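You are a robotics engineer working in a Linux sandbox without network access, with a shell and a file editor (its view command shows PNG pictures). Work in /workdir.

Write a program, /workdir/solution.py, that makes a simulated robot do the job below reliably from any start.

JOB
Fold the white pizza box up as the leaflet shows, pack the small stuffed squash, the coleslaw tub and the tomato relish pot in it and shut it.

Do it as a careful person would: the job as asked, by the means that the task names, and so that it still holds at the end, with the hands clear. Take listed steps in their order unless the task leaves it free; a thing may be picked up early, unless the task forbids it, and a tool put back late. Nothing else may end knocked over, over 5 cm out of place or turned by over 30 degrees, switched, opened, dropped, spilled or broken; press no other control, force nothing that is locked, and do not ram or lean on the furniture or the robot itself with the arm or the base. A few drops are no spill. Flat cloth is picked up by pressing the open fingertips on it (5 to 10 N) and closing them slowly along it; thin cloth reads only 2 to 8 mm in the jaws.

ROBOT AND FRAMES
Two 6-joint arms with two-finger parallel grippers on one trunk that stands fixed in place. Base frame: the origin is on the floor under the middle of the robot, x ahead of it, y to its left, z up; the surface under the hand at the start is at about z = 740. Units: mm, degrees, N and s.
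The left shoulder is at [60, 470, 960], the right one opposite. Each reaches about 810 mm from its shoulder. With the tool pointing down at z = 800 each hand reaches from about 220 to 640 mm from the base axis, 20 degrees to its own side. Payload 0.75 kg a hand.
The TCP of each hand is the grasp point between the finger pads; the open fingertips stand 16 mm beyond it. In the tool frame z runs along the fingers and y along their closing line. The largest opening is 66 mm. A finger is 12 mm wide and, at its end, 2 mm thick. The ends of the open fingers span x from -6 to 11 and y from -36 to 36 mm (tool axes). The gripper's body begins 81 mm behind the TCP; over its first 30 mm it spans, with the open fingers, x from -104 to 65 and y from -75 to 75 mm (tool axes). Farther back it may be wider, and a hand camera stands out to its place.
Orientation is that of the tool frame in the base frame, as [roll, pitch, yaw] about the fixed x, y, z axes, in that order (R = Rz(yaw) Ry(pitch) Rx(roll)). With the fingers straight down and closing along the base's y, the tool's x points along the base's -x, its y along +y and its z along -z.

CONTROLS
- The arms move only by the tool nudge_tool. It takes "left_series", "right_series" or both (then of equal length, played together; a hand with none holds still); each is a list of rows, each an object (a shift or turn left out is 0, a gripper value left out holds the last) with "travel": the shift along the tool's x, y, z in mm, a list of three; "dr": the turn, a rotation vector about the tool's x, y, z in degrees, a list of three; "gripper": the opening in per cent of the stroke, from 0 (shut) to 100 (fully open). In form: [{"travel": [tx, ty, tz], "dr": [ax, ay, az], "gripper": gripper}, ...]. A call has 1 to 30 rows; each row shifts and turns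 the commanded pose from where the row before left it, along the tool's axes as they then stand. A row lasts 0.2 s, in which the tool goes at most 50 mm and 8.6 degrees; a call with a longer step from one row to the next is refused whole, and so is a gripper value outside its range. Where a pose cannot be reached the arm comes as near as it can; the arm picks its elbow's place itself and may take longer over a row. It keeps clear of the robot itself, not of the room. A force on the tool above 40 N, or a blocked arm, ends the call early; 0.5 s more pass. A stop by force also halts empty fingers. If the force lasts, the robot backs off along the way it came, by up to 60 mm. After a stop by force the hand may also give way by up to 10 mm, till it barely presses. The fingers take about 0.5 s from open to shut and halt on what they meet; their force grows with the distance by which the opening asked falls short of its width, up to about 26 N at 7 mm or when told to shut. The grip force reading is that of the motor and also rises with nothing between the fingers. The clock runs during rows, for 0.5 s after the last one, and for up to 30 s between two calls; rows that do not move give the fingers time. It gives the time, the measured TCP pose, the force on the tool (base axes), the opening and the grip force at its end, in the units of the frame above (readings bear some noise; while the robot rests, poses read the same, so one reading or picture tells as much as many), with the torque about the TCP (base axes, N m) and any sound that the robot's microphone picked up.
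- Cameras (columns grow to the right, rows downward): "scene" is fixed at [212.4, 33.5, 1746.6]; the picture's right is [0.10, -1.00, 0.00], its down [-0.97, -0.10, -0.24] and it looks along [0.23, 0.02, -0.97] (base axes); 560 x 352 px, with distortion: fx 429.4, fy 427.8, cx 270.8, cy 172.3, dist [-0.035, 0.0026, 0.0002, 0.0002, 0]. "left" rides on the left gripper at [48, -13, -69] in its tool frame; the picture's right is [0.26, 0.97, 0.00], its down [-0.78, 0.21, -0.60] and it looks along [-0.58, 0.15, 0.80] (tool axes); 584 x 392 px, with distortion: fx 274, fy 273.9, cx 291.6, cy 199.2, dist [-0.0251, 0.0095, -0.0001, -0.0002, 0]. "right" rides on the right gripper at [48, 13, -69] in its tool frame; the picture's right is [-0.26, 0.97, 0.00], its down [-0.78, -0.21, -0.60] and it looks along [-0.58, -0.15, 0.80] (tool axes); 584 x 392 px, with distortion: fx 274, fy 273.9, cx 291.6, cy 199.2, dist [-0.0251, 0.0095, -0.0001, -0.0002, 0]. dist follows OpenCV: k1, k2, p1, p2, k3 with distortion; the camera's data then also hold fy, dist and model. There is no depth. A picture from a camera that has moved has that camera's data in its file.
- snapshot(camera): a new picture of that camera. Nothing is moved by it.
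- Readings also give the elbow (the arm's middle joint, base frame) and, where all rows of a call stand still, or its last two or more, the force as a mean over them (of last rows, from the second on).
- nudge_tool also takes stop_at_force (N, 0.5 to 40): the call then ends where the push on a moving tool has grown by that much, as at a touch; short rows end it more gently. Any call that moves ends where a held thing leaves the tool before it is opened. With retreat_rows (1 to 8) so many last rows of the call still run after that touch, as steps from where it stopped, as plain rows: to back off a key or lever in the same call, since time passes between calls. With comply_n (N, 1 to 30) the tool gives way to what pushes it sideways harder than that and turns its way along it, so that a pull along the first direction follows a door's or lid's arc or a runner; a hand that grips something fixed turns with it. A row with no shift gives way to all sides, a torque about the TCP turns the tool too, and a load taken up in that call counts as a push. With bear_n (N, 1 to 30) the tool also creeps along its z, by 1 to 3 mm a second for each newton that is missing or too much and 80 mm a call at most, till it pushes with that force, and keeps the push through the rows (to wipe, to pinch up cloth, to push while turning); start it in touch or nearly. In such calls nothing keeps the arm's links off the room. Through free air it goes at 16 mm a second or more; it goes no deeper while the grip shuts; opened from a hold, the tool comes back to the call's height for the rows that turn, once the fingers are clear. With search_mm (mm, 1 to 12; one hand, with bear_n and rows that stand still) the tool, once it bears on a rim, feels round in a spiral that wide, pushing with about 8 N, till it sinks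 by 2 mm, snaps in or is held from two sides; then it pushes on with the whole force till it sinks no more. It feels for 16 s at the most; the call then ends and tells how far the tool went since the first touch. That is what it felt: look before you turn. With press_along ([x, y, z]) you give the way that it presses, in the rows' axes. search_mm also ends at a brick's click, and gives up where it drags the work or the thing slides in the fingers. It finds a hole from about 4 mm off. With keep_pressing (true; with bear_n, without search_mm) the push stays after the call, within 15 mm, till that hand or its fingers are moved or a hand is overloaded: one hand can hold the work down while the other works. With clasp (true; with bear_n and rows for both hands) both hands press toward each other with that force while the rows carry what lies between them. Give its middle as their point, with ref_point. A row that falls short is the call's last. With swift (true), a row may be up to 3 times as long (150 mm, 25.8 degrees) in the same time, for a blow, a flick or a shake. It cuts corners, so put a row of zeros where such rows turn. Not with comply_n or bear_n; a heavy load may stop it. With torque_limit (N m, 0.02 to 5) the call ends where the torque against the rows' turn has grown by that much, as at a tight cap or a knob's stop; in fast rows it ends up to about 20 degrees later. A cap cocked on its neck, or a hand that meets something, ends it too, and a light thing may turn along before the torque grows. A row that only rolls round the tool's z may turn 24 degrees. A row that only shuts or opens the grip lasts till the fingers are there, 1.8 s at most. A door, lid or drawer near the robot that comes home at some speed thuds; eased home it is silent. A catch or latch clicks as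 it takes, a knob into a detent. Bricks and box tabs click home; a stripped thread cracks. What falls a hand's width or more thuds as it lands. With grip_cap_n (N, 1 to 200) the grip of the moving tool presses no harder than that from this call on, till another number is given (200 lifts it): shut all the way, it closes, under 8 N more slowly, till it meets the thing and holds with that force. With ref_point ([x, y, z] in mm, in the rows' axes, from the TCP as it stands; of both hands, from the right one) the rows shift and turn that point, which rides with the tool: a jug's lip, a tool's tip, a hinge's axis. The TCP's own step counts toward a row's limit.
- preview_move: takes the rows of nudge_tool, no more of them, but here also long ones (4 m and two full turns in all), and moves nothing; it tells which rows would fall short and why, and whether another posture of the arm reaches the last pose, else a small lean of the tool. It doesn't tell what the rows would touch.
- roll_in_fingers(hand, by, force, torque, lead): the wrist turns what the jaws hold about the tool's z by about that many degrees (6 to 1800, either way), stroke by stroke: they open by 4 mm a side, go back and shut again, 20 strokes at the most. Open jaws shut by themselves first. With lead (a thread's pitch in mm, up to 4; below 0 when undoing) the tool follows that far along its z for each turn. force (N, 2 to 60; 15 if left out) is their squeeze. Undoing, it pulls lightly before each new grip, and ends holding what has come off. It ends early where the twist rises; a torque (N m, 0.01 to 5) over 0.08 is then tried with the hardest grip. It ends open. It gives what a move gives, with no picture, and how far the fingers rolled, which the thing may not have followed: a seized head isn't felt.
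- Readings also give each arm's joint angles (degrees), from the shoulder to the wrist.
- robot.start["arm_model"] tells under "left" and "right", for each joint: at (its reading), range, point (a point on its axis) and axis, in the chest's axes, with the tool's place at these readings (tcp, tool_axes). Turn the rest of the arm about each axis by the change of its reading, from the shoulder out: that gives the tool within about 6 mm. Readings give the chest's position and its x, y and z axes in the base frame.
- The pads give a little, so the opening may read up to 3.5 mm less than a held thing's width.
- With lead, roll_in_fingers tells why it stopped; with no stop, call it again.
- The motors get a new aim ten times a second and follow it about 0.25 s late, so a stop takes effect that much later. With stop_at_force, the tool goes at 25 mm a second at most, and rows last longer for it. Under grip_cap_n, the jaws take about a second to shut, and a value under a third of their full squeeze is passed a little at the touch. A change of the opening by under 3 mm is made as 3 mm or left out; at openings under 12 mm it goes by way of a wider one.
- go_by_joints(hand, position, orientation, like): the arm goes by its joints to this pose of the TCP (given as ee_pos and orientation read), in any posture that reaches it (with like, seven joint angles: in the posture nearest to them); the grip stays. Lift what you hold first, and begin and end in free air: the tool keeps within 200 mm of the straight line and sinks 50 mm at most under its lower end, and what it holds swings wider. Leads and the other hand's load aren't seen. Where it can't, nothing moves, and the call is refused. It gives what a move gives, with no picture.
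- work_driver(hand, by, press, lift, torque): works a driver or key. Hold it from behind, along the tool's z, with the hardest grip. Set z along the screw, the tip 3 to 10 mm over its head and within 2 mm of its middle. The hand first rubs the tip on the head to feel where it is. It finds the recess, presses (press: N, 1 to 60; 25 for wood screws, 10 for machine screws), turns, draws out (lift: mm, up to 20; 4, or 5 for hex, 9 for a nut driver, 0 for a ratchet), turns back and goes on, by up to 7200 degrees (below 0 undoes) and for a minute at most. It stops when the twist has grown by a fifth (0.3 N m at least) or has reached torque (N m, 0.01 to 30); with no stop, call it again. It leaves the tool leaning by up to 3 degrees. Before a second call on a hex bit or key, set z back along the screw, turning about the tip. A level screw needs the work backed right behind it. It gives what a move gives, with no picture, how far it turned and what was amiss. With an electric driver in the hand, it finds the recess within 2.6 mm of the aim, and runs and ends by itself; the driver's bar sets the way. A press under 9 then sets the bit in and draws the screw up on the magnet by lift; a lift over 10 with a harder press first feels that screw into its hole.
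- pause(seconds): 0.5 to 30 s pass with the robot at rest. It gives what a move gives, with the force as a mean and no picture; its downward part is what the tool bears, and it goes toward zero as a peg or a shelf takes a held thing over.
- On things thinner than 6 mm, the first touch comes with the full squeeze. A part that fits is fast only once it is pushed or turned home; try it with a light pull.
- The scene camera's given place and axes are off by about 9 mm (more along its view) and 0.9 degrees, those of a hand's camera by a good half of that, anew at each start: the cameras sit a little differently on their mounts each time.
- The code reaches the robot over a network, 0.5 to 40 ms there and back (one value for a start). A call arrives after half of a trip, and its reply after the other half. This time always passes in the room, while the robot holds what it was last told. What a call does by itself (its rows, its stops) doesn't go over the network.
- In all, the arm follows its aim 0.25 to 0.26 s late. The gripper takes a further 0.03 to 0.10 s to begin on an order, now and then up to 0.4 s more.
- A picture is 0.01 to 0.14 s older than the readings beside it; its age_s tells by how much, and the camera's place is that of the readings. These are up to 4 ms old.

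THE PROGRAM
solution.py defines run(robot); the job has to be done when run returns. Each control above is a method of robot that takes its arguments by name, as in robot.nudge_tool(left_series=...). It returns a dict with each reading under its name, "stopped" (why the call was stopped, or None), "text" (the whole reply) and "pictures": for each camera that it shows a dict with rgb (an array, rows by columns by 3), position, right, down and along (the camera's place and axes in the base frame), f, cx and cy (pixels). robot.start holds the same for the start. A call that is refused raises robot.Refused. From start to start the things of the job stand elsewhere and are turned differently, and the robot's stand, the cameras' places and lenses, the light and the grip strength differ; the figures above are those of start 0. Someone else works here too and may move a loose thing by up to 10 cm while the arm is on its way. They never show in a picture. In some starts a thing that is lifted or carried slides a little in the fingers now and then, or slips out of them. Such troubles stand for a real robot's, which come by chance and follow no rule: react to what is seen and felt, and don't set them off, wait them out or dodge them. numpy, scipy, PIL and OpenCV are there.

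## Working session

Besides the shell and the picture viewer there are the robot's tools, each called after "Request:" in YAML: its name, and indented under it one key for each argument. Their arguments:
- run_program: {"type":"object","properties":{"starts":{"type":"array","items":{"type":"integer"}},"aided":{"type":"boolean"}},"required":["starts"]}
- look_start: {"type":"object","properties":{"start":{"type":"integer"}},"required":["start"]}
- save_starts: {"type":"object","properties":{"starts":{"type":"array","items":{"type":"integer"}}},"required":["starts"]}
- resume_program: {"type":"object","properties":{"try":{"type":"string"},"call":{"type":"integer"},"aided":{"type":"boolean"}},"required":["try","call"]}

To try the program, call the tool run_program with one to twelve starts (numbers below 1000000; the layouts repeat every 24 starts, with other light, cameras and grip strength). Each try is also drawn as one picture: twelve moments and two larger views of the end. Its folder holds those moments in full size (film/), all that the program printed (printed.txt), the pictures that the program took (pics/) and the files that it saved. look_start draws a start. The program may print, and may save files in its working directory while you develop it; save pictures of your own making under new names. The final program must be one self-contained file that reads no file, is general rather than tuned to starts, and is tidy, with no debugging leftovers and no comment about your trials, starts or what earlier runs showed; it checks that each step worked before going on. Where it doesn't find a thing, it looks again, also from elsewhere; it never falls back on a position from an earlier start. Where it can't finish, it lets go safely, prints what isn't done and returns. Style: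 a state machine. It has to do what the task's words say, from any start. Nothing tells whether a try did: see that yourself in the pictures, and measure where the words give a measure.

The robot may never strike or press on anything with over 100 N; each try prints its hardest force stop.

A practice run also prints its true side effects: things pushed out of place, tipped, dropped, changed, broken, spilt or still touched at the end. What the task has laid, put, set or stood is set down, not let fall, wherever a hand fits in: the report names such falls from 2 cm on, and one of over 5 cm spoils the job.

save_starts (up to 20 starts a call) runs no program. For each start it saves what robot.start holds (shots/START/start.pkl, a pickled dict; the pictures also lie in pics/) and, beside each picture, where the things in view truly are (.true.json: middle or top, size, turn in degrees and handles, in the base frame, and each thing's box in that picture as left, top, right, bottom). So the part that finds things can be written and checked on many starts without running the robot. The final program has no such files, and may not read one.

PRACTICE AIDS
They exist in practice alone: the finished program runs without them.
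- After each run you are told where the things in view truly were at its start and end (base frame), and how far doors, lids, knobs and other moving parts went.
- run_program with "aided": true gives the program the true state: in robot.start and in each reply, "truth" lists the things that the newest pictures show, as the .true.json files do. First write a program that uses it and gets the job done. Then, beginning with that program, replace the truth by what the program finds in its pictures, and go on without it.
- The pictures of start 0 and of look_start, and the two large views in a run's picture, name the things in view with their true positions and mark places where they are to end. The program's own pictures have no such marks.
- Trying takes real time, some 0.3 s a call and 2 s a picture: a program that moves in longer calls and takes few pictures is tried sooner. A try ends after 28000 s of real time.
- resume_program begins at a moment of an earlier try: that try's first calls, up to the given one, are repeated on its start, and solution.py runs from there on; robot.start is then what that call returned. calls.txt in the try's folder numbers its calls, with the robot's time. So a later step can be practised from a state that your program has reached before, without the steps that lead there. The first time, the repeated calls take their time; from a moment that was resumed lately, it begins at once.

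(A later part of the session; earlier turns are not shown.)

```bash
cd /workdir; cat src/f_work.py
```

```text
# ---------------------------------------------------------------- the workplace

# Doubts for a look: of the box's place and yaw, and of the camera's height and tilt.
HELD, NUDGED, LOST = (6, 2, .5, .5), (14, 4, 2, .5), (50, 14, 2, .5)
ENOUGH, AMPLE = 25, 50  # mm to spare
# Places for a look at the box: heading from the arm's own, distance, height, tilt and roll.
VIEWPOINTS = ((30, 130, 170, -10, 0), (-30, 100, 170, -10, 0), (90, 100, 150, 0, 0), (40, 0, 95, 0, -35), (-50, 0, 95, 0, 35),
              (-90, 60, 150, 0, 0), (0, 160, 130, 15, 0), (30, 170, 140, 20, -20), (0, 130, 100, 25, 25),
              (-30, 170, 140, 20, 20), (-15, 130, 100, 25, -25), (0, 210, 180, 0, 0), (15, 220, 160, 5, -25))


class Step:
    """Something to do to the box. For planning it names its hands' key waypoints, by side, in the box's frame."""
    keys = more_keys = {}
    spots = ()  # where fingertips bear, which has to be on the table

    def margin(self, work, places):
        margins = [work.room.leeway(work.hands[side], ways, places) for side, ways in (*self.keys.items(), *self.more_keys.items())]
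        if self.spots:
            margins.append(work.room.footing(self.spots, places) + 12)
        return np.min(margins, 0)


class Drag(Step):
    """Press on the middle of the flat blank and draw it over the table."""
    PRESS, STEERS = 9, False

    def __init__(self, heading):
        self.way = Way(vec(0, -72, CARD), lean(heading, 0))
        self.keys, self.spots = {1: [self.way]}, [self.way.point]

    def carry(self, work, path):
        hand = work.right
        work.approach(hand, self.way.shifted(Z * 80))
        work.glide(hand, work.placed([self.way.shifted(Z * 8)]))
        work.touch(hand, self.way._replace(push=-Z * self.PRESS))
        onward = unit(np.gradient([box.centre for box in path], axis=0) + 1e-6)
        work.move(hand, [self.way.placed(box)._replace(push=self.PRESS * (.45 * pull - Z)) for box, pull in zip(path, onward)], step=25)
        work.box = path[-1]
        work.withdraw(hand, [self.way, self.way.shifted(Z * 80)])


class Slide(Step):
    """Pinch a wall that stands and steer the box by it."""
    STEERS = True

    def __init__(self, point, across):
        self.way = Way(point, frame(-Z, across), 24)
        self.keys = {1: [self.way, self.way.shifted(Z * 60)]}

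    def carry(self, work, path):
        hand, above = work.right, self.way.shifted(Z * 60)._replace(width=OPEN)
        pinched = self.way._replace(width=4, grip=0)
        work.park([work.left], work.ceiling())
        work.approach(hand, above)
        work.home_in(hand, work.placed([self.way.shifted(Z * 34)]), within=2.5)
        work.glide(hand, work.placed([self.way]))
        work.move(hand, work.placed([pinched] * 3), grip_cap_n=200)
        if 1 < hand.opening < 12:
            work.move(hand, [pinched.shifted(Z).placed(box) for box in path], step=25)
            work.box = path[-1]
        work.withdraw(hand, [self.way.shifted(Z)] * 2 + [self.way.shifted(Z * 34), above])


class Workplace(Body):
    """The robot together with what it knows of the box and the room."""

    def __init__(self, robot):
        super().__init__(robot)
        self.box = Box(vec(420, -150, TABLE), 0)
        self.room = self.scene_camera = None
        self.setbacks = 0  # in a row; each leads to another of the options for a step
        self.items, self.packed, self.misses = {}, {}, []  # foods on the table, where packed ones stood, false sightings

    # -- seeing

    def scene_view(self, picture):
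        given = vec(*picture["position"]), squared_up(np.array([picture[k] for k in ("right", "down", "along")]).T)
        return View(picture, *(self.scene_camera or given), self.box.centre)

    @staticmethod
    def hand_view(hand, picture, joints=None):
        (tcp, axes), (eye, lens) = hand.pose(joints), hand.camera
        return View(picture, tcp + axes @ eye, axes @ lens, tcp)

    def fit(self, view, doubts):
        """The best fit to a view, searched for ever more widely until one is convincing; None without a good one."""
        raised = CARRIED @ np.abs(self.box.angles) > 8
        expected, fits = self.box._replace(doubts=np.maximum(self.box.doubts, np.where(raised, 2, .7))), []
        for doubt in doubts:
            fits.append(locate(view, expected, doubt))
            if fits[-1].good() and fits[-1].share > .75:
                break
        return max((fit for fit in fits if fit.good()), key=lambda fit: fit.score, default=None)

    def see(self, hand, doubts=(NUDGED, LOST)):
        """Bring the box, and the hand's height and tilt, up to date from its camera; tells whether that worked."""
        view = self.hand_view(hand, self.picture(hand.name))
        fit = self.fit(view, doubts)
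        if fit:
            self.box = fit.box
            hand.raised(fit.view.pivot[2] - view.pivot[2])
            hand.twist = fit.view.axes @ view.axes.T @ hand.twist
        return fit

    def align(self, hand):
        """Make a hand agree with the other one about where the box is."""
        known = self.box
        if self.see(hand):
            tcp = hand.pose()[0]
            apart = known.at(*self.box.local(tcp)) - tcp
            if norm(apart) > 15:
                raise Setback("the box was not where it had been")
            hand.amends, hand.twist = hand.amends + apart, known.axes @ self.box.axes.T @ hand.twist
            self.box = self.box._replace(centre=known.centre, yaw=known.yaw)

    def decide(self, hand, shapes):
        """Of the shapes that the box may now have, take the one that the pictures bear out best."""
        self.box = shapes[0]
        for way in [None, *itertools.islice(self.viewpoints(hand, max(map(self.ceiling, shapes))), 3)]:
            if way:
                self.travel(hand, way, max(map(self.ceiling, shapes)))
            view, fits = self.hand_view(hand, self.picture(hand.name)), []
            for self.box in shapes:
                fits.append(self.fit(view, [NUDGED]))
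            best = max(filter(None, fits), key=lambda fit: fit.score, default=None)
            if best and best.share > .72 and best.score > 25:
                self.box = best.box
                return
        self.box = shapes[0]
        self.find(hand)

    def see_from_above(self):
        """Look for the box with the fixed camera, with both hands out of the way."""
        self.park(self.hands.values(), self.ceiling())
        picture = self.picture("scene")
        return self.fit(self.scene_view(picture), [(14, 4, 10, 1), (110, 24, 10, 1)]), picture

    def viewpoints(self, hand, top=0):
        """Waypoints from which a hand sees the box from different sides, with its wrist in different postures."""
        target = self.box.at(0, -30, 0)
        bearing, top = atand(*(target - SHOULDER[hand.side])[1::-1]), max(top, self.ceiling())
        for swing, back, height, tilt, roll in VIEWPOINTS:
            heading = bearing + swing * hand.side
            ahead = vec(cosd(heading), sind(heading), 0)
            way = Way(target - back * ahead + Z * max(height, top + 10), turn(ahead * roll * hand.side) @ lean(heading, tilt))
            clear = self.room is None or self.room.clearance(hull_of(way)).min() > 15
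            if clear and hand.spare(way.tcp()[None], way.axes[None]) > 8 and way.point[0] > PLATFORM_FRONT + 50:
                yield way

    def find(self, hand, unsure=()):
        """Look for the box from other viewpoints, then from above, until it is found and these creases are known."""
        for way in itertools.islice(self.viewpoints(hand), 3):
            self.travel(hand, way, self.ceiling())
            if self.see(hand) and all(self.box.doubts[panel] < 4 for panel in unsure):
                return
        fit = self.see_from_above()[0]
        if not fit:
            self.box = self.box._replace(doubts=np.where(self.box.angles > 5, np.maximum(self.box.doubts, 8), 2))
            raise Setback("the box is not to be seen")
        self.box = fit.box

    def spot(self, hand, food, near, reach):
        """Look for a food with a hand's camera, and note where it stands."""
        view = self.hand_view(hand, self.picture(hand.name))
        return self.note(view, Spotter(view, food).best(vec(*near[:2], TABLE + BOARD), reach, self.shunned(food)), .55)

    def shunned(self, food):
        return self.misses + [self.box.at(*other.packed().foot) for other in self.packed if other != food]

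    def note(self, view, item, least):
        """Take a likely sighting as known, standing in the box, on the bare table or on the board."""
        if item.score < least:
            return None
        around = view.pixels(item.seated(TABLE).foot + Spotter.ROUND * (item.food.width / 2 + 12))
        bare = np.mean(view.sample(view.green, around[None]) > .55) > .4
        boxed = np.all(np.abs(self.box.local(item.foot)[:2]) < (SIDE_X, WALL_Y))
        self.items[item.food] = item.seated(TABLE + (CARD if boxed else 0 if bare else BOARD))
        return self.items[item.food]

    def lose(self, food):
        self.items.pop(food, None)

    def find_food(self, foods):
        """Look for these foods from above, then with the hands' cameras across the table."""
        self.park(self.hands.values(), self.ceiling())
        view = self.scene_view(self.picture("scene"))
        for food in foods:
            self.note(view, Spotter(view, food).best(vec(480, 40, TABLE + BOARD), 400, self.shunned(food)), .8)
        for side, heading in ((-1, -25), (-1, -55), (-1, 0), (1, 55), (1, 25)):
            if all(food in self.items for food in foods):
                return
            hand, ahead = self.hands[side], vec(cosd(heading), sind(heading), 0)
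            self.travel(hand, Way(SHOULDER[side] + 370 * ahead + Z * 30, lean(heading, -5)), 250)
            for food in set(foods) - set(self.items):
                self.spot(hand, food, SHOULDER[side] + 500 * ahead, 240)
        if any(food not in self.items for food in foods):
            self.misses = []
            raise Setback("some of the food is not to be seen")

    # -- calibration

    def survey(self):
        """Find the blank, calibrate the right arm and the fixed camera on it, and map the table."""
        self.scene_camera = None
        before = self.see_from_above()[0]
        if not before:
            self.box = self.box.moved(self.box.axes @ vec(0, 40, 0))
            self.find(self.right)
            raise Setback("the box is not to be seen from above")
        self.box = before.box
        views = self.calibrate(self.right)
        known, self.box = self.box, before.box
        after, picture = self.see_from_above()
        if not after or norm(after.box.centre - before.box.centre) > 6:
            raise Setback("the box was moved")
        view, self.box = after.view.carried(after.box, known), known
        self.scene_camera = view.eye, view.axes
        self.room = Room(known, views + [view, self.scene_view(self.robot.start["pictures"]["scene"])])

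    def calibrate(self, hand):
        """Find a camera's mount and its arm's joint offsets from pictures of the box. Returns their views."""
        shots = []
        for way in itertools.islice(self.viewpoints(hand), 6):
            self.travel(hand, way, max(self.ceiling(), 95))
            shots.append((hand.joints, self.picture(hand.name)))
        agreed, camera = max((camera_mount(hand.side, picture) for _, picture in shots),
                             key=lambda result: result[0], default=(0, None))
        if agreed < .7:
            raise Setback(f"the {hand.name} fingers are not to be made out")
        hand.camera, sightings = camera, []
        for joints, picture in shots:
            view = self.hand_view(hand, picture, joints)
            expected = self.box._replace(doubts=np.minimum(self.box.doubts, 1.5))
            fit = max((locate(view.nudged(0, tilt), expected, (16, 3, 6, 3))
                       for tilt in itertools.product((-4, 0, 4), repeat=2)), key=lambda fit: fit.score)
            fit = refine(fit.view, fit.box._replace(angles=expected.angles, doubts=expected.doubts / 2), fit.box,
                         (30, 10, 30, 10), (4, 3, 2))
            if fit.good():
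                sightings.append((joints, fit))
        if len(sightings) < 3:
            raise Setback(f"the {hand.name} camera does not show the box well enough")
        self.box = hand.calibrate(sightings, self.box, known=self.room is not None)
        return [fit.view.carried(fit.box, self.box) for _, fit in sightings]

    # -- working at the box

    def placed(self, ways):
        return [way.placed(self.box) for way in ways]

    def ceiling(self, box=None):
        """A height at which the fingertips pass over the box and the food."""
        return max(75, outline_of(box or self.box)[:, 2].max() + 22)

    def approach(self, hand, way):
        """Take a hand to a waypoint over the box and look there."""
        aimed = way.placed(self.box)
        self.travel(hand, aimed, self.ceiling())
        if not self.see(hand):
            self.find(hand)
            self.travel(hand, aimed, self.ceiling())
        if norm(way.placed(self.box).point - aimed.point) > 22:
            raise Setback("the box was not where it had been")

    def withdraw(self, hand, ways, bent=()):
        """Leave the box along the waypoints and look at what has become of it, and of these creases."""
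        ways = self.placed(ways)
        if not self.move(hand, ways + ways[-1:], free=True):
            self.glide(hand, ways[-1:] * 2)
        if not self.see(hand) or any(self.box.doubts[panel] > 4 for panel in bent):
            self.find(hand, bent)

    def expect(self, panel, angle, beside=()):
        """Allow for a crease having been bent to rest at about this angle, or less, and for its neighbours yielding."""
        before = self.box.angles[panel]
        self.box = self.box.bent(panel, (before + 3 * angle) / 4, 4 + .4 * abs(angle - before))
        for other in beside:
            self.box = self.box.bent(other, self.box.angles[other], 5)

    def touch(self, hand, way):
        """Press a fingertip on the card at a waypoint, which tells the hand's true height."""
        way = way.placed(self.box)
        self.move(hand, [way._replace(push=NOWHERE), way])
        hand.raised(way.point[2] - hand.tip(way.finger)[2])

    # -- planning

    def margins(self, options, places):
        return np.array([step.margin(self, places) for step in options])

    def choose(self, tasks, later=()):
        """A step that has room for one of the tasks, each a list of options. The box is moved if there is none."""
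        for _ in range(4):
            margins = [self.margins(options, Places.of(self.box))[:, 0] for options in tasks]
            best = max(margin.max() for margin in margins)
            if best >= ENOUGH or not self.make_room(tasks, later, best):
                break
        if best < 0:
            return None
        options, margin = next(pair for pair in zip(tasks, margins) if pair[1].max() >= min(best, ENOUGH))
        ranked = [index for index in np.argsort(-np.minimum(margin, AMPLE), kind="stable") if margin[index] >= min(best, ENOUGH)]
        return options[ranked[self.setbacks % len(ranked)]]

    def carriers(self):
        """The ways in which the box can be moved in its present shape."""
        angles = self.box.angles
        walls = [(vec(sx * (SIDE_X + 27 * cosd(angles[side])), y, 28), X) for sx, side in SIDES.items()
                 if angles[side] > 65 for y in ((40,) if angles[BACK] > 15 else (0, -40, 40))]
        if angles[[FRONT, TOP, INNER]].sum() > 255:
            walls += [(vec(x, WALL_Y - 3, 28), Y) for x in (-10, -55)]
        return ([Slide(point, across * way_round) for point, across in walls for way_round in (1, -1)]
                + [Drag(heading) for heading in (90, 0, -90) if angles[BACK] < 15])

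    def make_room(self, tasks, later, margin):
        """Move the box toward where the tasks have more room than this margin; tells whether there is such a place."""
        carriers = self.carriers()
        places = Places.around(self.box, any(carrier.STEERS for carrier in carriers))
        berth = self.room.berth(self.box, places)
        passable = berth > min(0, berth[0] - 3)
        places, berth = places.some(passable), berth[passable]
        count = len(berth)
        effort, previous = self.roads(carriers, places)
        now, afterwards = ([np.clip(self.margins(options, places).max(0), -20, AMPLE) for options in group]
                           for group in (tasks, later))
        best = np.max(now, 0)
        remote = np.maximum(norm((places.centres - (400, -170, TABLE)) * (1.5, 1, 1)) - 130, 0)
        worth = (2 * best + .3 * sum(now) + .25 * sum(afterwards) + .5 * np.minimum(berth, 30)
                 - .035 * effort[:count] - .12 * remote)
        worth[(best < max(margin, 0) + 6) | (berth < 0)] = -np.inf
        if not np.isfinite(worth.max()):
            return False
        nodes = [worth.argmax()]
        while previous[nodes[0]] > 0:
            nodes.insert(0, previous[nodes[0]])
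        leg = places.some(np.array(list(itertools.takewhile(lambda node: node >= count, nodes))) % count)
        for values in (*leg, *leg):
            values[1:-1] = (values[:-2] + values[1:-1] + values[2:]) / 3
        carriers[nodes[0] // count - 1].carry(self, [self.box._replace(centre=centre, yaw=yaw) for centre, yaw in zip(*leg)])
        return True

    def roads(self, carriers, places):
        """The least effort to get the box to each place, and the way there. Each carrier adds a layer of nodes."""
        count, (a, b, apart) = len(places.yaws), places.neighbours()
        links = []
        for layer, (carrier, margin) in enumerate(zip(carriers, self.margins(carriers, places)), 1):
            strain, held = 1 + np.clip(30 - margin, 0, 25) / 10, np.flatnonzero(margin > 8)
            road = (margin[a] > 8) & (margin[b] > 8) & (carrier.STEERS | (np.abs(places.yaws[a] - places.yaws[b]) < 1))
            links += [(held, held + layer * count, (130 if carrier.STEERS else 190) + 30 * strain[held]),
                      (a[road] + layer * count, b[road] + layer * count, 1 + (apart * (strain[a] + strain[b]) / 2)[road])]
        first, second, effort = map(np.concatenate, zip(*links))
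        graph = csr_matrix((effort, (first, second)), shape=(count * (len(carriers) + 1),) * 2)
        return csgraph.dijkstra(graph, directed=False, indices=0, return_predecessors=True)
```

```bash
cd /workdir; cat src/g_fold.py
```

```text
# ---------------------------------------------------------------- folding

class Crease(NamedTuple):
    """How a panel is bent up. Card springs back by about half, so it is bent well past where it is to rest."""
    panel: int
    length: float
    places: tuple  # along the crease
    rest: float  # the least angle at which it has to stay
    goal: float  # of a stroke
    hold: float = 0
    sweep: tuple = ()  # goal, radius and hold of the stroke that folds a panel over once it stands
    beside: tuple = ()
    first: tuple = (30, 12)  # tilt and squeeze of the first stroke, in which only friction holds the edge
    squeeze: float = 9


FRONT_EARS = (NEAR_FRONT_EAR, FAR_FRONT_EAR)
SIDE_CREASES = [Crease(side, 48.6, (0, -45, 45), 79, 132, 0, (165, 30, 8), (EARS[sx, -1], EARS[sx, 1]))
                for sx, side in SIDES.items()]
# Squeezed harder, the roll buckles at the inner wall's crease instead.
ROLL_CREASE = Crease(TOP, 53, (-10, 15), 71, 135, 2, (150, 28, 3), (INNER, *FRONT_EARS), (44, 8), 8)
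WALL_CREASE = Crease(FRONT, 51, (-10, 15), 36, 86, 0, (), (TOP, INNER, NEAR_SIDE, FAR_SIDE, *FRONT_EARS))
LID_CREASES = [*(Crease(wing, 40.2, (0, -25, 25), 41, 88, 5) for wing in WINGS.values()),
               Crease(FLAP, 40.5, (0, -45, 45), 97, 125, 0, (178, 27, 10))]


class Stroke(Step):
    """The open fingers straddle a crease: the inner one holds the card down, the outer one takes the panel's edge up."""
    PRESS, STEEPEST, DEEPEST = 25, 47, 46
    ASIDE = 6

    def __init__(self, crease, along, finger):
        panel = PANELS[crease.panel]
        self.crease, self.finger = crease, finger
        self.out, self.axis = panel.out, np.cross(panel.out, Z)
        self.middle = panel.crease + along * self.axis + Z * CARD / 2
        self.inset = 14  # of the inner fingertip, from the crease
        self.keys, self.spots = {1: [self.way(-7, OPEN, aside=self.ASIDE / 2)]}, [self.middle + self.out * (crease.length + 5)]
        self.inset = 40
        self.keys[1] += [self.way(0, OPEN, up=75), self.way(24, 50), self.way(self.STEEPEST, 40)]

    @classmethod
    def options(cls, crease):
        return [cls(crease, along, finger) for along in crease.places for finger in (1, -1)]

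    def way(self, tilt, width, press=0, up=0, aside=0, grip=None):
        return Way(self.middle + self.out * (aside - self.inset) + Z * up, turn(self.axis * tilt) @ frame(-Z, self.out * self.finger),
                   width, -self.finger, -Z * press - self.out * 2 * (press > 20), grip)

    def widest(self, rest):
        """The inset at which the outer finger just clears the edge of a panel at this angle."""
        return OPEN - self.crease.length * (cosd(rest) - .1 * sind(rest))

    def span(self, angle, tilt):
        """The opening with the panel at this angle and its edge on the outer finger, which tapers."""
        length, inset = self.crease.length, self.inset
        height = length * sind(angle - tilt) - inset * sind(tilt)
        return inset * cosd(tilt) + length * cosd(angle - tilt) - .1 * height + CARD / 2 * abs(sind(angle - tilt))

    def carried(self, rest, tilt):
        """The panel's angle if its edge stays where it first met the outer finger."""
        return tilt + np.degrees(np.arcsin(np.minimum(1, self.inset * sind(tilt) / self.crease.length + sind(rest))))

    def goal(self, rest):
        return self.crease.goal

    def carry_out(self, work):
        hand, crease = work.right, self.crease
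        self.inset = min(self.widest(work.box.angles[crease.panel]) - 4, self.DEEPEST)
        work.approach(hand, self.way(0, OPEN, up=work.ceiling(), aside=self.ASIDE))
        level = self.land(work)
        rest = work.box.angles[crease.panel]
        if crease.sweep and rest > 52:
            reached = self.sweep(work, *crease.sweep)
            for ear in set(crease.beside) & set(EARS.values()) if crease in SIDE_CREASES else ():
                work.box = work.box.bent(ear, -9, 5)  # splayed by the floor
        else:
            reached = self.bend(work, rest, level)
        self.straighten(work, rest)
        work.expect(crease.panel, max(rest, .58 * (reached - 8)), crease.beside)
        work.withdraw(hand, [self.way(3, OPEN), self.way(3, OPEN, up=5, aside=-4),
                             self.way(0, OPEN, up=work.ceiling() + 10, aside=-4)], [crease.panel])

    def land(self, work):
        """Set the inner fingertip down and check where; returns the tilt at which the stroke begins."""
        hand, aside = work.right, self.ASIDE
        for _ in range(3):
            rest = work.box.angles[self.crease.panel]
            self.inset = min(self.widest(rest) - 4, self.DEEPEST)
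            if rest < 7:
                work.home_in(hand, work.placed([self.way(-2, OPEN, up=16, aside=aside), self.way(-7, OPEN, up=11)]))
                level = self.rock(work)
            else:
                work.home_in(hand, work.placed([self.way(0, OPEN, up=10, aside=aside), self.way(0, OPEN, up=6)]))
                work.touch(hand, self.way(0, OPEN, 16))
                level = 0
            work.see(hand, [HELD])
            self.inset = (self.middle - work.box.local(hand.tip(-self.finger))) @ self.out
            if 4 < self.inset < self.widest(work.box.angles[self.crease.panel]) + 1 and (rest >= 7 or level < -.6):
                work.bear(hand, work.placed([self.way(level, OPEN, self.PRESS)]))
                return level
            work.move(hand, work.placed([self.way(0, OPEN), self.way(0, OPEN, up=10)]))
            aside = 0
        raise Setback("the fingers do not come down across the crease")

    def rock(self, work):
        """Touch the table with the outer fingertip and the card with the inner; returns the tilt at which both touch."""
        hand = work.right
        work.bear(hand, work.placed([self.way(-7, OPEN, up=5), self.way(-7, OPEN, 20, up=5)]))
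        outer = hand.tip(self.finger)[2]
        work.bear(hand, work.placed([self.way(1, OPEN, 20)]))
        inner = hand.tip(-self.finger)[2]
        hand.raised(TABLE + CARD - inner)
        return np.degrees((outer - inner) / OPEN)

    def bend(self, work, rest, level):
        """Pinch the edge and lean inward about the inner fingertip; returns about how far the panel got."""
        hand, goal = work.right, self.goal(rest)
        steepest, squeeze = self.crease.first if rest < 7 else (self.STEEPEST, self.crease.squeeze)
        tilts, slack = np.arange(10, steepest + 1), np.clip(self.inset, 6, 11)
        top = tilts[min(np.searchsorted(self.carried(rest, tilts), goal), len(tilts) - 1)]
        ways = []
        for tilt in np.linspace(level, top, 10):
            angle = min(goal, self.carried(rest, tilt), tilt + max(45, rest + (goal - top - rest) * tilt / top))
            width = self.span(angle, tilt)
            ways.append(self.way(tilt, width - 2 * bool(ways), self.PRESS, grip=max(width - slack, self.span(goal, tilt) - 3)))
        work.bear(hand, work.placed(ways[:1] * 3), grip_cap_n=squeeze)
        if not work.bear(hand, work.placed(ways[1:])):
            return (rest + angle) / 2
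        if goal > 100 and angle > top + 42:
            widths = np.linspace(hand.opening, self.span(goal, top), 5)[[1, 2, 3, 4, 4]]
            work.move(hand, work.placed([self.way(top, width, self.PRESS) for width in widths]), swing=6, grip_cap_n=14)
            angle = goal
        if self.crease.hold and angle > goal - 10:
            work.wait(self.crease.hold)
        return angle

    def sweep(self, work, goal, radius, hold):
        """Fold a standing panel over with the outer fingertip on its face."""
        poses = [(15, 62), (28, 54)]
        for angle in np.linspace(110, goal, 6):
            out, up = self.inset + radius * cosd(angle) + 2.4 * sind(angle), radius * sind(angle) - 2.4 * cosd(angle) - 1.4
            poses.append((min(self.STEEPEST, atand(up, out)), np.hypot(out, up)))
        if work.bear(work.right, work.placed([self.way(*pose, self.PRESS - 2) for pose in poses]), grip_cap_n=200):
            work.wait(hold)
            work.move(work.right, work.placed([self.way(tilt, width + 3, 18) for tilt, width in poses[-2:0:-1]]))
        return goal

    def straighten(self, work, rest):
        """Let the panel spring back and stand the hand upright again, still holding the card down."""
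        hand = work.right
        along = hand.pose()[1][:, 2] @ work.box.axes
        top, width = max(atand(along @ self.out, -along[2]), 1), hand.opening
        ways = [self.way(top, width, 20, grip=width + 4)]
        for share in np.linspace(1, 0, int(top / 8) + 2)[1:]:
            ways.append(self.way(top * share, OPEN - max(0, 62 - width) * share ** (4 if rest < 7 else 1.4), 18))
        work.move(hand, work.placed(ways))


class WallStroke(Stroke):
    """The front wall is raised by its top corner. The inner finger then eases the rolled part back open a little."""
    STEEPEST, ASIDE = 45, 12

    def goal(self, rest):
        """The stroke that takes the wall upright has to begin from well up."""
        return self.crease.goal if rest > 25 else 66

    def bend(self, work, rest, level):
        reached, hand = super().bend(work, rest, level), work.right
        if reached > self.crease.goal - 10:
            ways = [self.way(tilt, self.span(reached + 2 * (tilt < 20), tilt), self.PRESS) for tilt in (40, 33, 26, 19, 12, 6, 3)]
            if work.bear(hand, work.placed(ways), each=2, grip_cap_n=14):
                work.wait(8)
            work.box = work.box.bent(TOP, 64, 5)
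        return reached


class Orbit(Step):
    """One fingertip holds the floor down near a corner while the other goes round it and pushes the ear in, low down.

    Places are given from the corner: along the flat ear, inward, and with a lean that keeps the finger off the ear's top.
    """
    ANCHOR, PRESS, HOLD, REST = (-30, 25), 23, 3, 66
    PATH = [(12, -26, 6), (29, -4, 14), (30, 4, 14), (29, 12, 14), (25.5, 20, 12), (20, 26.5, 9), (12.5, 32, 6),
            (4, 35, 3), (-5.5, 36, 0), (-16, 33.5, 0)]
    BACK = [(-5.5, 36, 0), (4, 36, 0), (22, 25, 0)]

    def __init__(self, corner, finger):
        self.corner, self.finger = corner, finger
        self.keys = {1: [self.way(self.PATH[0], up=75)] + [self.way(place) for place in self.PATH[:2] + self.PATH[3::3]]}
        self.spots = [self.keys[1][1].point]

    @classmethod
    def options(cls, corner):
        return [cls(corner, finger) for finger in (1, -1)]

    def way(self, place, press=0, up=0):
        (sx, sy), (along, inward, leaning) = self.corner, place
        anchor = vec(sx * (SIDE_X - self.ANCHOR[1]), sy * (EAR_Y + self.ANCHOR[0]), CARD)
        span = vec(-sx * (inward - self.ANCHOR[1]), sy * (along - self.ANCHOR[0]), 0)
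        closing, onward = unit(span), sx * sy * np.cross(Z, unit(span))
        if np.cross(self.finger * closing, -Z) @ onward < 0:
            leaning *= 1.6
        axes = turn(np.cross(closing, Z) * 4.5) @ frame(onward * sind(leaning) - Z * cosd(leaning), self.finger * closing)
        return Way(anchor + Z * (up + 5 * sind(leaning)), axes, min(OPEN, norm(span)), -self.finger, -Z * press)

    def carry_out(self, work):
        hand, ear, first, last = work.right, EARS[self.corner], self.PATH[0], self.BACK[-1]
        work.approach(hand, self.way(first, up=work.ceiling()))
        work.home_in(hand, work.placed([self.way(first, up=8)]))
        work.touch(hand, self.way(first, 16))
        if work.move(hand, work.placed([self.way(place, self.PRESS) for place in self.PATH]), grip_cap_n=200):
            work.wait(self.HOLD)
        work.move(hand, work.placed([self.way(place, self.PRESS - 4) for place in self.BACK]))
        work.expect(ear, self.REST, [SIDES[self.corner[0]]])
        above = self.way(last, up=work.ceiling())
        work.withdraw(hand, [self.way(last), above, above._replace(width=OPEN)], [ear])


class SecondOrbit(Orbit):
    """A back ear is folded almost onto its side, so that it stays square and the back wall can rise behind it."""
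    ANCHOR, PRESS, HOLD, REST = (-22, 63), 20, 5, 99
    PATH = [(37, 32, 0), (24, 33, 0), (10, 35, 0), (-5, 35, 0), (-18, 32, 0), (-28, 27, 0), (-32, 24, 0)]
    BACK = [(-28, 27, 0), (-18, 32, 0), (-5, 35, 0), (10, 35, 0), (22, 33, 0)]


class Lock(Step):
    """Push the front wall upright, roll its inner wall over the ears and squeeze the tabs into their slots."""

    def __init__(self, x, finger):
        self.x, self.finger = x, finger
        self.keys = {1: [self.way(125, 110, -20, OPEN), self.way(30, 50, -20, OPEN), self.way(10, 45, 18, 50),
                         self.way(25, 10, 12, 30)]}

    @classmethod
    def options(cls):
        return [cls(-10, 1), cls(10, -1)]

    def way(self, y, z, tilt, width, press=0, pull=0, outer=False, grip=None):
        """A waypoint of the inner fingertip, or of the outer one."""
        return Way(vec(self.x, y, z), about(0, tilt) @ frame(-Z, Y * self.finger), width,
                   self.finger if outer else -self.finger, -Z * press - Y * pull, grip)

    def go(self, work, *ways, **options):
        return work.move(work.right, work.placed(ways), step=6, swing=6, **options)

    def where(self, work, outer=False):
        return work.box.local(work.right.tip(self.finger if outer else -self.finger))[1:]

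    def carry_out(self, work):
        hand = work.right
        work.approach(hand, self.way(*self.first_touch(work.box) + (22, 35), -20, OPEN))
        self.push_up(work)
        self.free_ears(work)
        self.roll_over(work)
        work.heard = ""
        self.seat(work)
        seated = 6.5 < hand.opening < 11.5
        y, z = self.where(work, outer=True)
        shift = y - WALL_Y - 2
        self.go(work, *[self.way(y + 4, z, 3, 30 if seated else OPEN, outer=True)] * 3)
        work.box = work.box.moved(work.box.axes @ Y * shift)
        if "click" in work.heard:
            for panel, angle in ((FRONT, 89.5), (TOP, 82.5), (INNER, 96.5), *((p, 89) for p in (*SIDES.values(), *FRONT_EARS))):
                work.box = work.box.bent(panel, angle, 1.5)
        else:
            for panel, angle, doubt in ((FRONT, 62, 12), (TOP, 72, 8), (INNER, 30, 14), *((p, 80, 6) for p in FRONT_EARS)):
                work.box = work.box.bent(panel, angle, doubt)
        rising = self.way(WALL_Y + 6, 110, 0, 30 if seated else OPEN, outer=True)
        work.withdraw(hand, [rising, rising._replace(width=OPEN)], [FRONT])

    @staticmethod
    def first_touch(box):
        wall, inner = box.angles[FRONT], box.angles[[FRONT, TOP, INNER]].sum()
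        return vec(WALL_Y + WALL * cosd(wall) + 46 * cosd(inner) + 2.4 * sind(inner),
                   CARD / 2 + WALL * sind(wall) + 46 * sind(inner) - 2.4 * cosd(inner))

    def push_up(self, work):
        """The inner fingertip pushes the inner wall inward, which raises the front wall, until it rests on the ears."""
        y, z = self.first_touch(work.box)
        work.home_in(work.right, work.placed([self.way(y + 12, z + 2, -20, OPEN)]))
        self.go(work, self.way(y, z, -20, OPEN), self.way(85, 76, -20, OPEN, 1, 1), self.way(60, 68, -20, OPEN, 2, 1),
                grip_cap_n=200)
        self.go(work, self.way(40, 58, -15, OPEN, 4, 2), self.way(36, 52, -12, OPEN, 14, 3))

    def free_ears(self, work):
        """The outer fingertip feels for the wall's top and holds it, while the inner one lets the ears spring back."""
        hand = work.right
        y, z = self.where(work)
        hand.settle(-Z * 14)
        self.go(work, *(self.way(y, z, -12, width, 14, 2) for width in (60, 54, 48, 44, 40, 40, 40, 40)), grip_cap_n=4)
        wide, narrow = hand.opening + 4, hand.opening - 7
        self.go(work, *(self.way(y, z, tilt, width, 14, 2) for tilt, width in ((-12, wide), (7, wide), (7, narrow), (7, narrow))),
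                self.way(y, z, 0, narrow, 16, 2), grip_cap_n=200)
        y, z = self.where(work, outer=True)
        self.go(work, self.way(y, z, -3, narrow, 24, 6, True), self.way(y - 3, z, -12, narrow, 24, 9, True))
        self.go(work, *[self.way(y - 7, z, -16, narrow - 4, 24, 9, True)] * 2)
        self.go(work, self.way(y - 7, z, 0, narrow - 4, 22, 7, True), self.way(y - 7, z, 8, narrow - 4, 18, 5, True))

    def roll_over(self, work):
        """The outer finger steps off the top to hang outside, and the inner one takes the inner wall down to it."""
        hand = work.right
        (y, z), width = self.where(work), hand.opening
        hand.settle(-Z * 14)
        self.go(work, self.way(y, z - 2, 18, width, 13, 2), *[self.way(y, z - 2, 18, width + 16, 13, 2)] * 2,
                self.way(y, z - 4, 0, width + 12, 13, 2))
        (y, z), radius = self.where(work), width - 2
        hinge = y + np.sqrt(max(1, radius ** 2 - (WALL + CARD - z) ** 2))
        for angle, tilt, press, slack in ((210, 0, 13, 2), (220, 1, 13, 1), (230, 2, 12, 0), (240, 2, 11, -1),
                                          (250, 3, 9, -2), (260, 4, 7, -2)):
            inward, down = -radius * cosd(angle) - 1.4 * sind(angle), -radius * sind(angle) + 1.4 * cosd(angle)
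            self.go(work, self.way(hinge - inward, WALL + CARD / 2 - down, tilt, 8.2 + inward + slack, press))

    def seat(self, work):
        """The tabs jam on the floor short of their slots; rocking the squeezed wall walks them on."""
        hand = work.right
        y = self.where(work, outer=True)[0]
        for tilts in ((5, 5, 5, 5), *[(13, 13, -5, -5, 5)] * 5):
            self.go(work, *(self.way(y, 20, tilt, 12, outer=True, grip=0) for tilt in tilts))
            if hand.opening < 11.5:
                break
        self.go(work, *[self.way(y, 13, 3, 12, outer=True, grip=0)] * 2)
```

```bash
cd /workdir; cat src/h_lid.py src/j_main.py
```

```text
# ---------------------------------------------------------------- the lid

def by_lid(x, along, out, back, total):
    """A point along the lid from its crease and out from its inner face, with the back wall and the lid at these angles."""
    return (vec(x, -WALL_Y - WALL * cosd(back), CARD / 2 + WALL * sind(back))
            + along * vec(0, -cosd(total), sind(total)) + out * vec(0, sind(total), cosd(total)))


def lid_angle(box):
    return box.angles[BACK] + box.angles[LID]


class RaiseLid(Step):
    """The left hand holds the floor down. The right one lifts the lid by a wing, then takes it in the fork of its
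    fingers and leans it far over the box, so that it stays standing."""
    PRESS, FARTHEST = 18, 152

    def __init__(self, box, heading, tilt, wing, finger):
        ahead = vec(cosd(heading), sind(heading), 0)
        self.anchor = Way(vec(-20, 5, CARD), frame(ahead * sind(tilt) - Z * cosd(tilt), -ahead), 0)
        self.wing, self.finger, self.flat = wing, finger, lid_angle(box) < 14
        self.keys = {-1: [self.anchor.shifted(Z * 90), self.anchor, self.retreat()],
                     1: [self.fork(22, back=90)] + [self.fork(angle) for angle in (22, 60, 97, 125, self.FARTHEST)]}
        self.more_keys = {1: [self.pinch(0, 50, 95), self.pinch(0, 50), self.pinch(62)]} if self.flat else {}

    @classmethod
    def options(cls, box):
        return [cls(box, *anchor, wing, finger) for anchor in ((-79, 28), (-58, 36)) for wing in (1, -1) for finger in (1, -1)]

    def retreat(self):
        return self.anchor.shifted(vec(-10, 170, 135))

    def pinch(self, angle, width=3, height=9, inset=2):
        return Way(by_lid(self.wing * (LID_X - inset), 75, height, angle, angle), about(0, -.45 * angle) @ frame(-Z, -X),
                   width, self.wing, grip=0 if width <= 3 else None)

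    def fork(self, angle, width=OPEN, off=0, down=0, back=0):
        """The lower fingertip lies on the lid's outer face, and the flap between the fingers."""
        axes = about(0, np.clip(160 - angle, 12, 75)) @ frame(-Z, Y * self.finger)
        point = by_lid(0, 113 + np.clip((70 - angle) / 3, 0, 15), -CARD / 2 - off, min(angle, 90), angle)
        return Way(point - back * axes[:, 2], axes, width, -self.finger, down * vec(0, cosd(angle), -sind(angle)))

    def carry_out(self, work):
        left = work.left
        work.park([work.right], work.ceiling())
        if not left.calibrated:
            work.calibrate(left)
        work.approach(left, self.anchor.shifted(Z * 90)._replace(width=OPEN))
        work.glide(left, work.placed([self.anchor.shifted(Z * 60), self.anchor.shifted(Z * 10)]), grip_cap_n=200)
        work.touch(left, self.anchor._replace(push=-Z * self.PRESS))
        if self.flat:
            self.lift(work)
        self.lean_over(work)
        for panel, angle, doubt in ((BACK, 46, 7), (LID, 30, 7), (NEAR_WING, 38, 6), (FAR_WING, 38, 6), (FLAP, 103, 3)):
            work.box = work.box.bent(panel, angle, doubt)
        work.park([work.right], work.ceiling() + 15)
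        work.glide(left, [left.here()._replace(width=OPEN)] * 3)
        if not work.see(left) or work.box.doubts[[BACK, LID]].max() > 4:
            work.find(left, (BACK, LID))

    def lift(self, work):
        hand = work.right
        work.approach(hand, self.pinch(0, OPEN, 95, 6))
        work.home_in(hand, work.placed([self.pinch(0, 52, 50, 6), self.pinch(0, 52, 9, 6)]))
        closing = [self.pinch(0, *way) for way in ((36, 6, 4), (28, 7, 3), (20, 8), (12, 9))]
        work.move(hand, work.placed(closing + [self.pinch(0)] * 3), grip_cap_n=16)
        if not 1 < hand.opening < 6:
            raise Setback("the lid's wing is not between the fingers")
        if not work.move(hand, work.placed([self.pinch(angle) for angle in (10, 20, 30, 40, 50, 62)]), step=12):
            work.box = work.box.bent(BACK, 10, 8)
            raise Setback("the lid's wing slipped away")
        work.wait(4)
        work.move(hand, work.placed([self.pinch(angle) for angle in (50, 40, 32)]), step=20)
        work.move(hand, work.placed([self.pinch(32, width, inset=5) for width in (15, 30, 45, 50)]))
        work.box = work.box.bent(BACK, 21, 6).bent(WINGS[self.wing], 50, 4)
        work.withdraw(hand, [self.pinch(32, 50, inset=5).shifted(Z * 50), self.pinch(0, OPEN, 160, 5)])
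        if lid_angle(work.box) < 14:
            raise Setback("the lid has not come up")

    def lean_over(self, work):
        hand, left, start = work.right, work.left, lid_angle(work.box)
        work.travel(hand, self.fork(start, off=9, back=90).placed(work.box), work.ceiling() + 30)
        work.home_in(hand, work.placed([self.fork(start, off=9, back=55)]), within=2.5)
        work.glide(hand, work.placed([self.fork(start, off=9)]), step=20)
        work.move(hand, work.placed([self.fork(angle) for angle in np.linspace(start, 97, 9)]), step=15)
        work.move(hand, work.placed([self.fork(97, 46)] * 2 + [self.fork(97, 46, down=8)]), grip_cap_n=200)
        work.move(left, work.placed([self.anchor, self.anchor.shifted(-85 * self.anchor.axes[:, 2]), self.retreat()]))
        onward = ((105, 46, 7), (115, 46, 5), (125, 46, 3), (135, 50, 0), (145, 50, 0), (self.FARTHEST, 50, 0))
        if work.move(hand, work.placed([self.fork(angle, width, down=down) for angle, width, down in onward]), step=12):
            work.wait(10)
        work.move(hand, work.placed([self.fork(angle, 52) for angle in (140, 130, 120)]
                                    + [self.fork(angle, off=.9 * (120 - angle)) for angle in (110, 100, 90, 80)]
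                                    + [self.fork(80, off=36, back=60)]), step=15)


class Clasp(Step):
    """With shut fingers, each hand lays a wing in by its edge, and both bring the lid down between them.

    Near the end the fingers roll inward from the wings' edges onto the lid's, so that the walls can pass.
    """
    ALONG, LEAD, DRIFT, OUT, ROLLED = 105, 7, 19, 26.5, 147

    def __init__(self, box):
        self.back, self.start = box.angles[BACK], lid_angle(box)
        self.wings = {side: box.angles[wing] for side, wing in WINGS.items()}
        self.keys = {side: [self.lookout(side), self.on_wing(side, self.start, 0, gap=45),
                            self.on_wing(side, self.start, .7), self.on_wing(side, 105, .7), self.on_wing(side, 122, 1),
                            self.on_wing(side, self.ROLLED, 1), self.on_lid(side, 173, 9), self.on_lid(side, 173, 12, gap=25, up=70)]
                     for side in WINGS}

    def point(self, x, along, out, total):
        share = np.clip((total - self.start) / (135 - self.start), 0, 1)
        return by_lid(x, along, out, self.back + (90 - self.back) * share, total) + Y * self.DRIFT * share

    @staticmethod
    def axes(side, total, out):
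        trail = np.interp(total, [77, 110, 150, 175], [36, 28, 8, 0])
        return frame(-vec(side * sind(out), -cosd(out) * sind(trail), cosd(out) * cosd(trail)), -X)

    def lookout(self, side):
        return Way(vec(side * 185, -110, 225), self.axes(side, 175, self.OUT))

    def on_wing(self, side, total, share, press=0, gap=0):
        wing = self.wings[side] + (93 - self.wings[side]) * share
        x = LID_X + 40 * cosd(wing) + CARD / 2 * sind(wing) + 1.1 + gap
        return Way(self.point(side * x, self.ALONG, 40 * sind(wing) + self.LEAD, total), self.axes(side, total, self.OUT),
                   0, push=-X * side * press)

    def on_lid(self, side, total, out, press=0, gap=0, up=0):
        fingers = self.axes(side, self.ROLLED, self.OUT)[:, 2]
        depth = (40 + self.LEAD + CARD / 2) / (fingers @ vec(0, sind(self.ROLLED), cosd(self.ROLLED)))
        along = self.ALONG - depth * (fingers @ vec(0, -cosd(self.ROLLED), sind(self.ROLLED)))
        axes = self.axes(side, total, out)
        contact = self.point(side * (LID_X + CARD / 2 + gap), along, -CARD / 2, total) + Z * up
        return Way(contact + axes @ vec(0, -side * (2.08 + .434 * depth), depth), axes, 0, push=-X * side * press)

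    def both(self, work, way, poses, **options):
        return work.go({hand: work.placed([way(side, *pose) for pose in poses]) for side, hand in work.hands.items()}, **options)

    def carry_out(self, work):
        work.approach(work.right, self.lookout(1))
        work.travel(work.left, self.lookout(-1).placed(work.box), work.ceiling())
        work.align(work.left)
        self.__init__(work.box)
        for side, hand in work.hands.items():
            work.home_in(hand, work.placed([self.on_wing(side, self.start, 0, gap=gap) for gap in (45, 12)]), grip_cap_n=200)
        laying = [(self.start, share, press) for share, press in ((0, 0), (.15, 0), (.3, 1), (.45, 2), (.6, 3), (.7, 4))]
        rising = [(total, .7, 5) for total in np.linspace(self.start, max(self.start, 110), 6)[1:]]
        tucking = [(114, .8, 6), (118, .9, 7)] + [(total, 1, 8) for total in range(122, self.ROLLED + 1, 5)]
        rolling = [(self.ROLLED + k, out, 8) for k, out in enumerate((21, 15, 9))] + [(total, 9, 8) for total in (154, 159, 164, 169, 173)]
        stages = ([(self.on_wing, laying), (self.on_wing, rising)] + [(self.on_wing, [pose] * 2) for pose in tucking]
                  + [(self.on_lid, [pose] * 2) for pose in rolling])
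        if not all(self.both(work, way, poses) for way, poses in stages):
            work.box = work.box.bent(BACK, 60, 14).bent(LID, 45, 14)
            raise Setback("the lid would not come down")
        self.both(work, self.on_lid, [(173, 9, 4), (173, 9), (173, 9, 0, 15), (173, 12, 0, 25, 70)])
        work.park([work.left], 90)
        work.glide(work.right, [work.right.here().shifted(Z * 40)._replace(width=OPEN)])
        shut = work.box.bent(BACK, 87, 3).bent(LID, 77, 6).bent(NEAR_WING, 89, 2).bent(FAR_WING, 89, 2)
        work.decide(work.right, [shut, work.box.bent(BACK, 55, 10).bent(LID, 42, 10)])


class Press(Step):
    """Push the lid down until it is flush with the walls."""
    SPOT = vec(0, 52, WALL + CARD)

    def __init__(self, heading, tilt):
        self.way = Way(self.SPOT, lean(heading, tilt), 0)
        self.keys = {1: [self.way.shifted(Z * 85), self.way]}

    @classmethod
    def options(cls):
        return [cls(heading, tilt) for tilt in (0, 18) for heading in (90, 135, 45, 0, 180)]

    def carry_out(self, work):
        hand, above = work.right, self.way.shifted(Z * 85)._replace(width=OPEN)
        work.approach(hand, above)
        work.home_in(hand, work.placed([self.way.shifted(Z * 62)]), grip_cap_n=200)
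        work.move(hand, work.placed([self.way]), step=8)
        for press in (3, 6, 9, 13, 17):
            if work.box.local(hand.tip())[2] > self.SPOT[2] + 1.5:
                work.move(hand, work.placed([self.way._replace(push=-Z * press)]))
        work.wait(8)
        work.box = work.box.bent(BACK, 89, 2).bent(LID, 88, 5)
        work.withdraw(hand, [self.way, self.way.shifted(Z * 40), above], [LID])


# ---------------------------------------------------------------- the job

class Job:
    """The state machine. A state looks at what is left to do, does one piece of it and names the state that follows."""

    PATIENCE = 18

    def __init__(self, robot):
        self.work = Workplace(robot)

    def run(self, state="survey"):
        visits = collections.Counter()
        while state != "done":
            visits[state] += 1
            if visits[state] > self.PATIENCE:
                print(f"Not done: the job got no further than '{state.replace('_', ' ')}'.")
                break
            try:
                state = getattr(self, state)()
                self.work.setbacks = 0
            except (Setback, self.work.robot.Refused) as trouble:
                print(f"{state.replace('_', ' ')}: {trouble}")
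                visits[state] += 1
                self.work.setbacks += 1
                self.work.let_go()

    def step(self, tasks, later=()):
        """Carry out a step for one of the tasks; tells whether there was any."""
        if tasks:
            step = self.work.choose(tasks, later)
            if not step:
                raise Setback("there is no room to work at the box")
            step.carry_out(self.work)
        return bool(tasks)

    def strokes(self, creases, kind=Stroke):
        """Tasks for the creases that do not stand yet, the most advanced first."""
        angles = self.work.box.angles
        return [kind.options(crease) for crease in sorted(creases, key=lambda crease: -angles[crease.panel])
                if angles[crease.panel] + angles[INNER] * (crease.panel == TOP) < crease.rest]

    def orbits(self, kind, corners):
        return [kind.options(corner) for corner in corners if self.work.box.angles[EARS[corner]] < kind.REST - 12]

    def survey(self):
        self.work.survey()
        return "raise_sides"

    def raise_sides(self):
        return "raise_sides" if self.step(self.strokes(SIDE_CREASES), self.orbits(Orbit, EARS)) else "turn_ears"

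    def turn_ears(self):
        return "turn_ears" if self.step(self.orbits(Orbit, EARS), [Lock.options()]) else "crease_roll"

    def crease_roll(self):
        return "crease_roll" if self.step(self.strokes([ROLL_CREASE]), [Lock.options()]) else "raise_front"

    def raise_front(self):
        return "raise_front" if self.step(self.strokes([WALL_CREASE], WallStroke), [Lock.options()]) else "lock_front"

    def lock_front(self):
        if self.work.box.angles[[FRONT, TOP, INNER]].sum() > 255:
            return "square_ears"
        self.step([Lock.options()])
        return "lock_front"

    def square_ears(self):
        tasks = self.orbits(SecondOrbit, [(-1, -1), (1, -1)])
        return "square_ears" if self.step(tasks, self.strokes(LID_CREASES)) else "bend_flaps"

    def bend_flaps(self):
        later = [RaiseLid.options(self.work.box)]
        return "bend_flaps" if self.step(self.strokes(LID_CREASES), later) else "raise_lid"

    def raise_lid(self):
        if lid_angle(self.work.box) > 62:
            return "pack"
        self.step([RaiseLid.options(self.work.box)])
        return "raise_lid"

    def pack(self):
        work = self.work
        left = [food for food in FOODS if food not in work.packed]
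        if not left:
            return "tuck_lid"
        if any(food not in work.items for food in left):
            work.find_food([food for food in left if food not in work.items])
        tasks = [task for task in (Pack.options(work, work.items[food]) for food in left) if task]
        steps = (work.choose([task], tasks[index + 1:]) for index, task in enumerate(tasks))
        step = next(filter(None, steps), None) or Fetch.option(work, work.items[left[0]])
        if not step:
            work.lose(left[0])
            raise Setback(f"the {left[0].name} is out of reach")
        step.carry_out(work)
        return "pack"

    def tuck_lid(self):
        if lid_angle(self.work.box) > 145:
            return "press_lid"
        self.step([[Clasp(self.work.box)]])
        return "tuck_lid"

    def press_lid(self):
        angle = lid_angle(self.work.box)
        if angle > 174 or angle <= 145:
            return "clear_hands" if angle > 145 else "tuck_lid"
        self.step([Press.options()])
        return "press_lid"

    def clear_hands(self):
        self.work.park(self.work.hands.values(), self.work.ceiling())
        print("The box is folded, packed and shut.")
        return "done"


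def run(robot):
    Job(robot).run()
```

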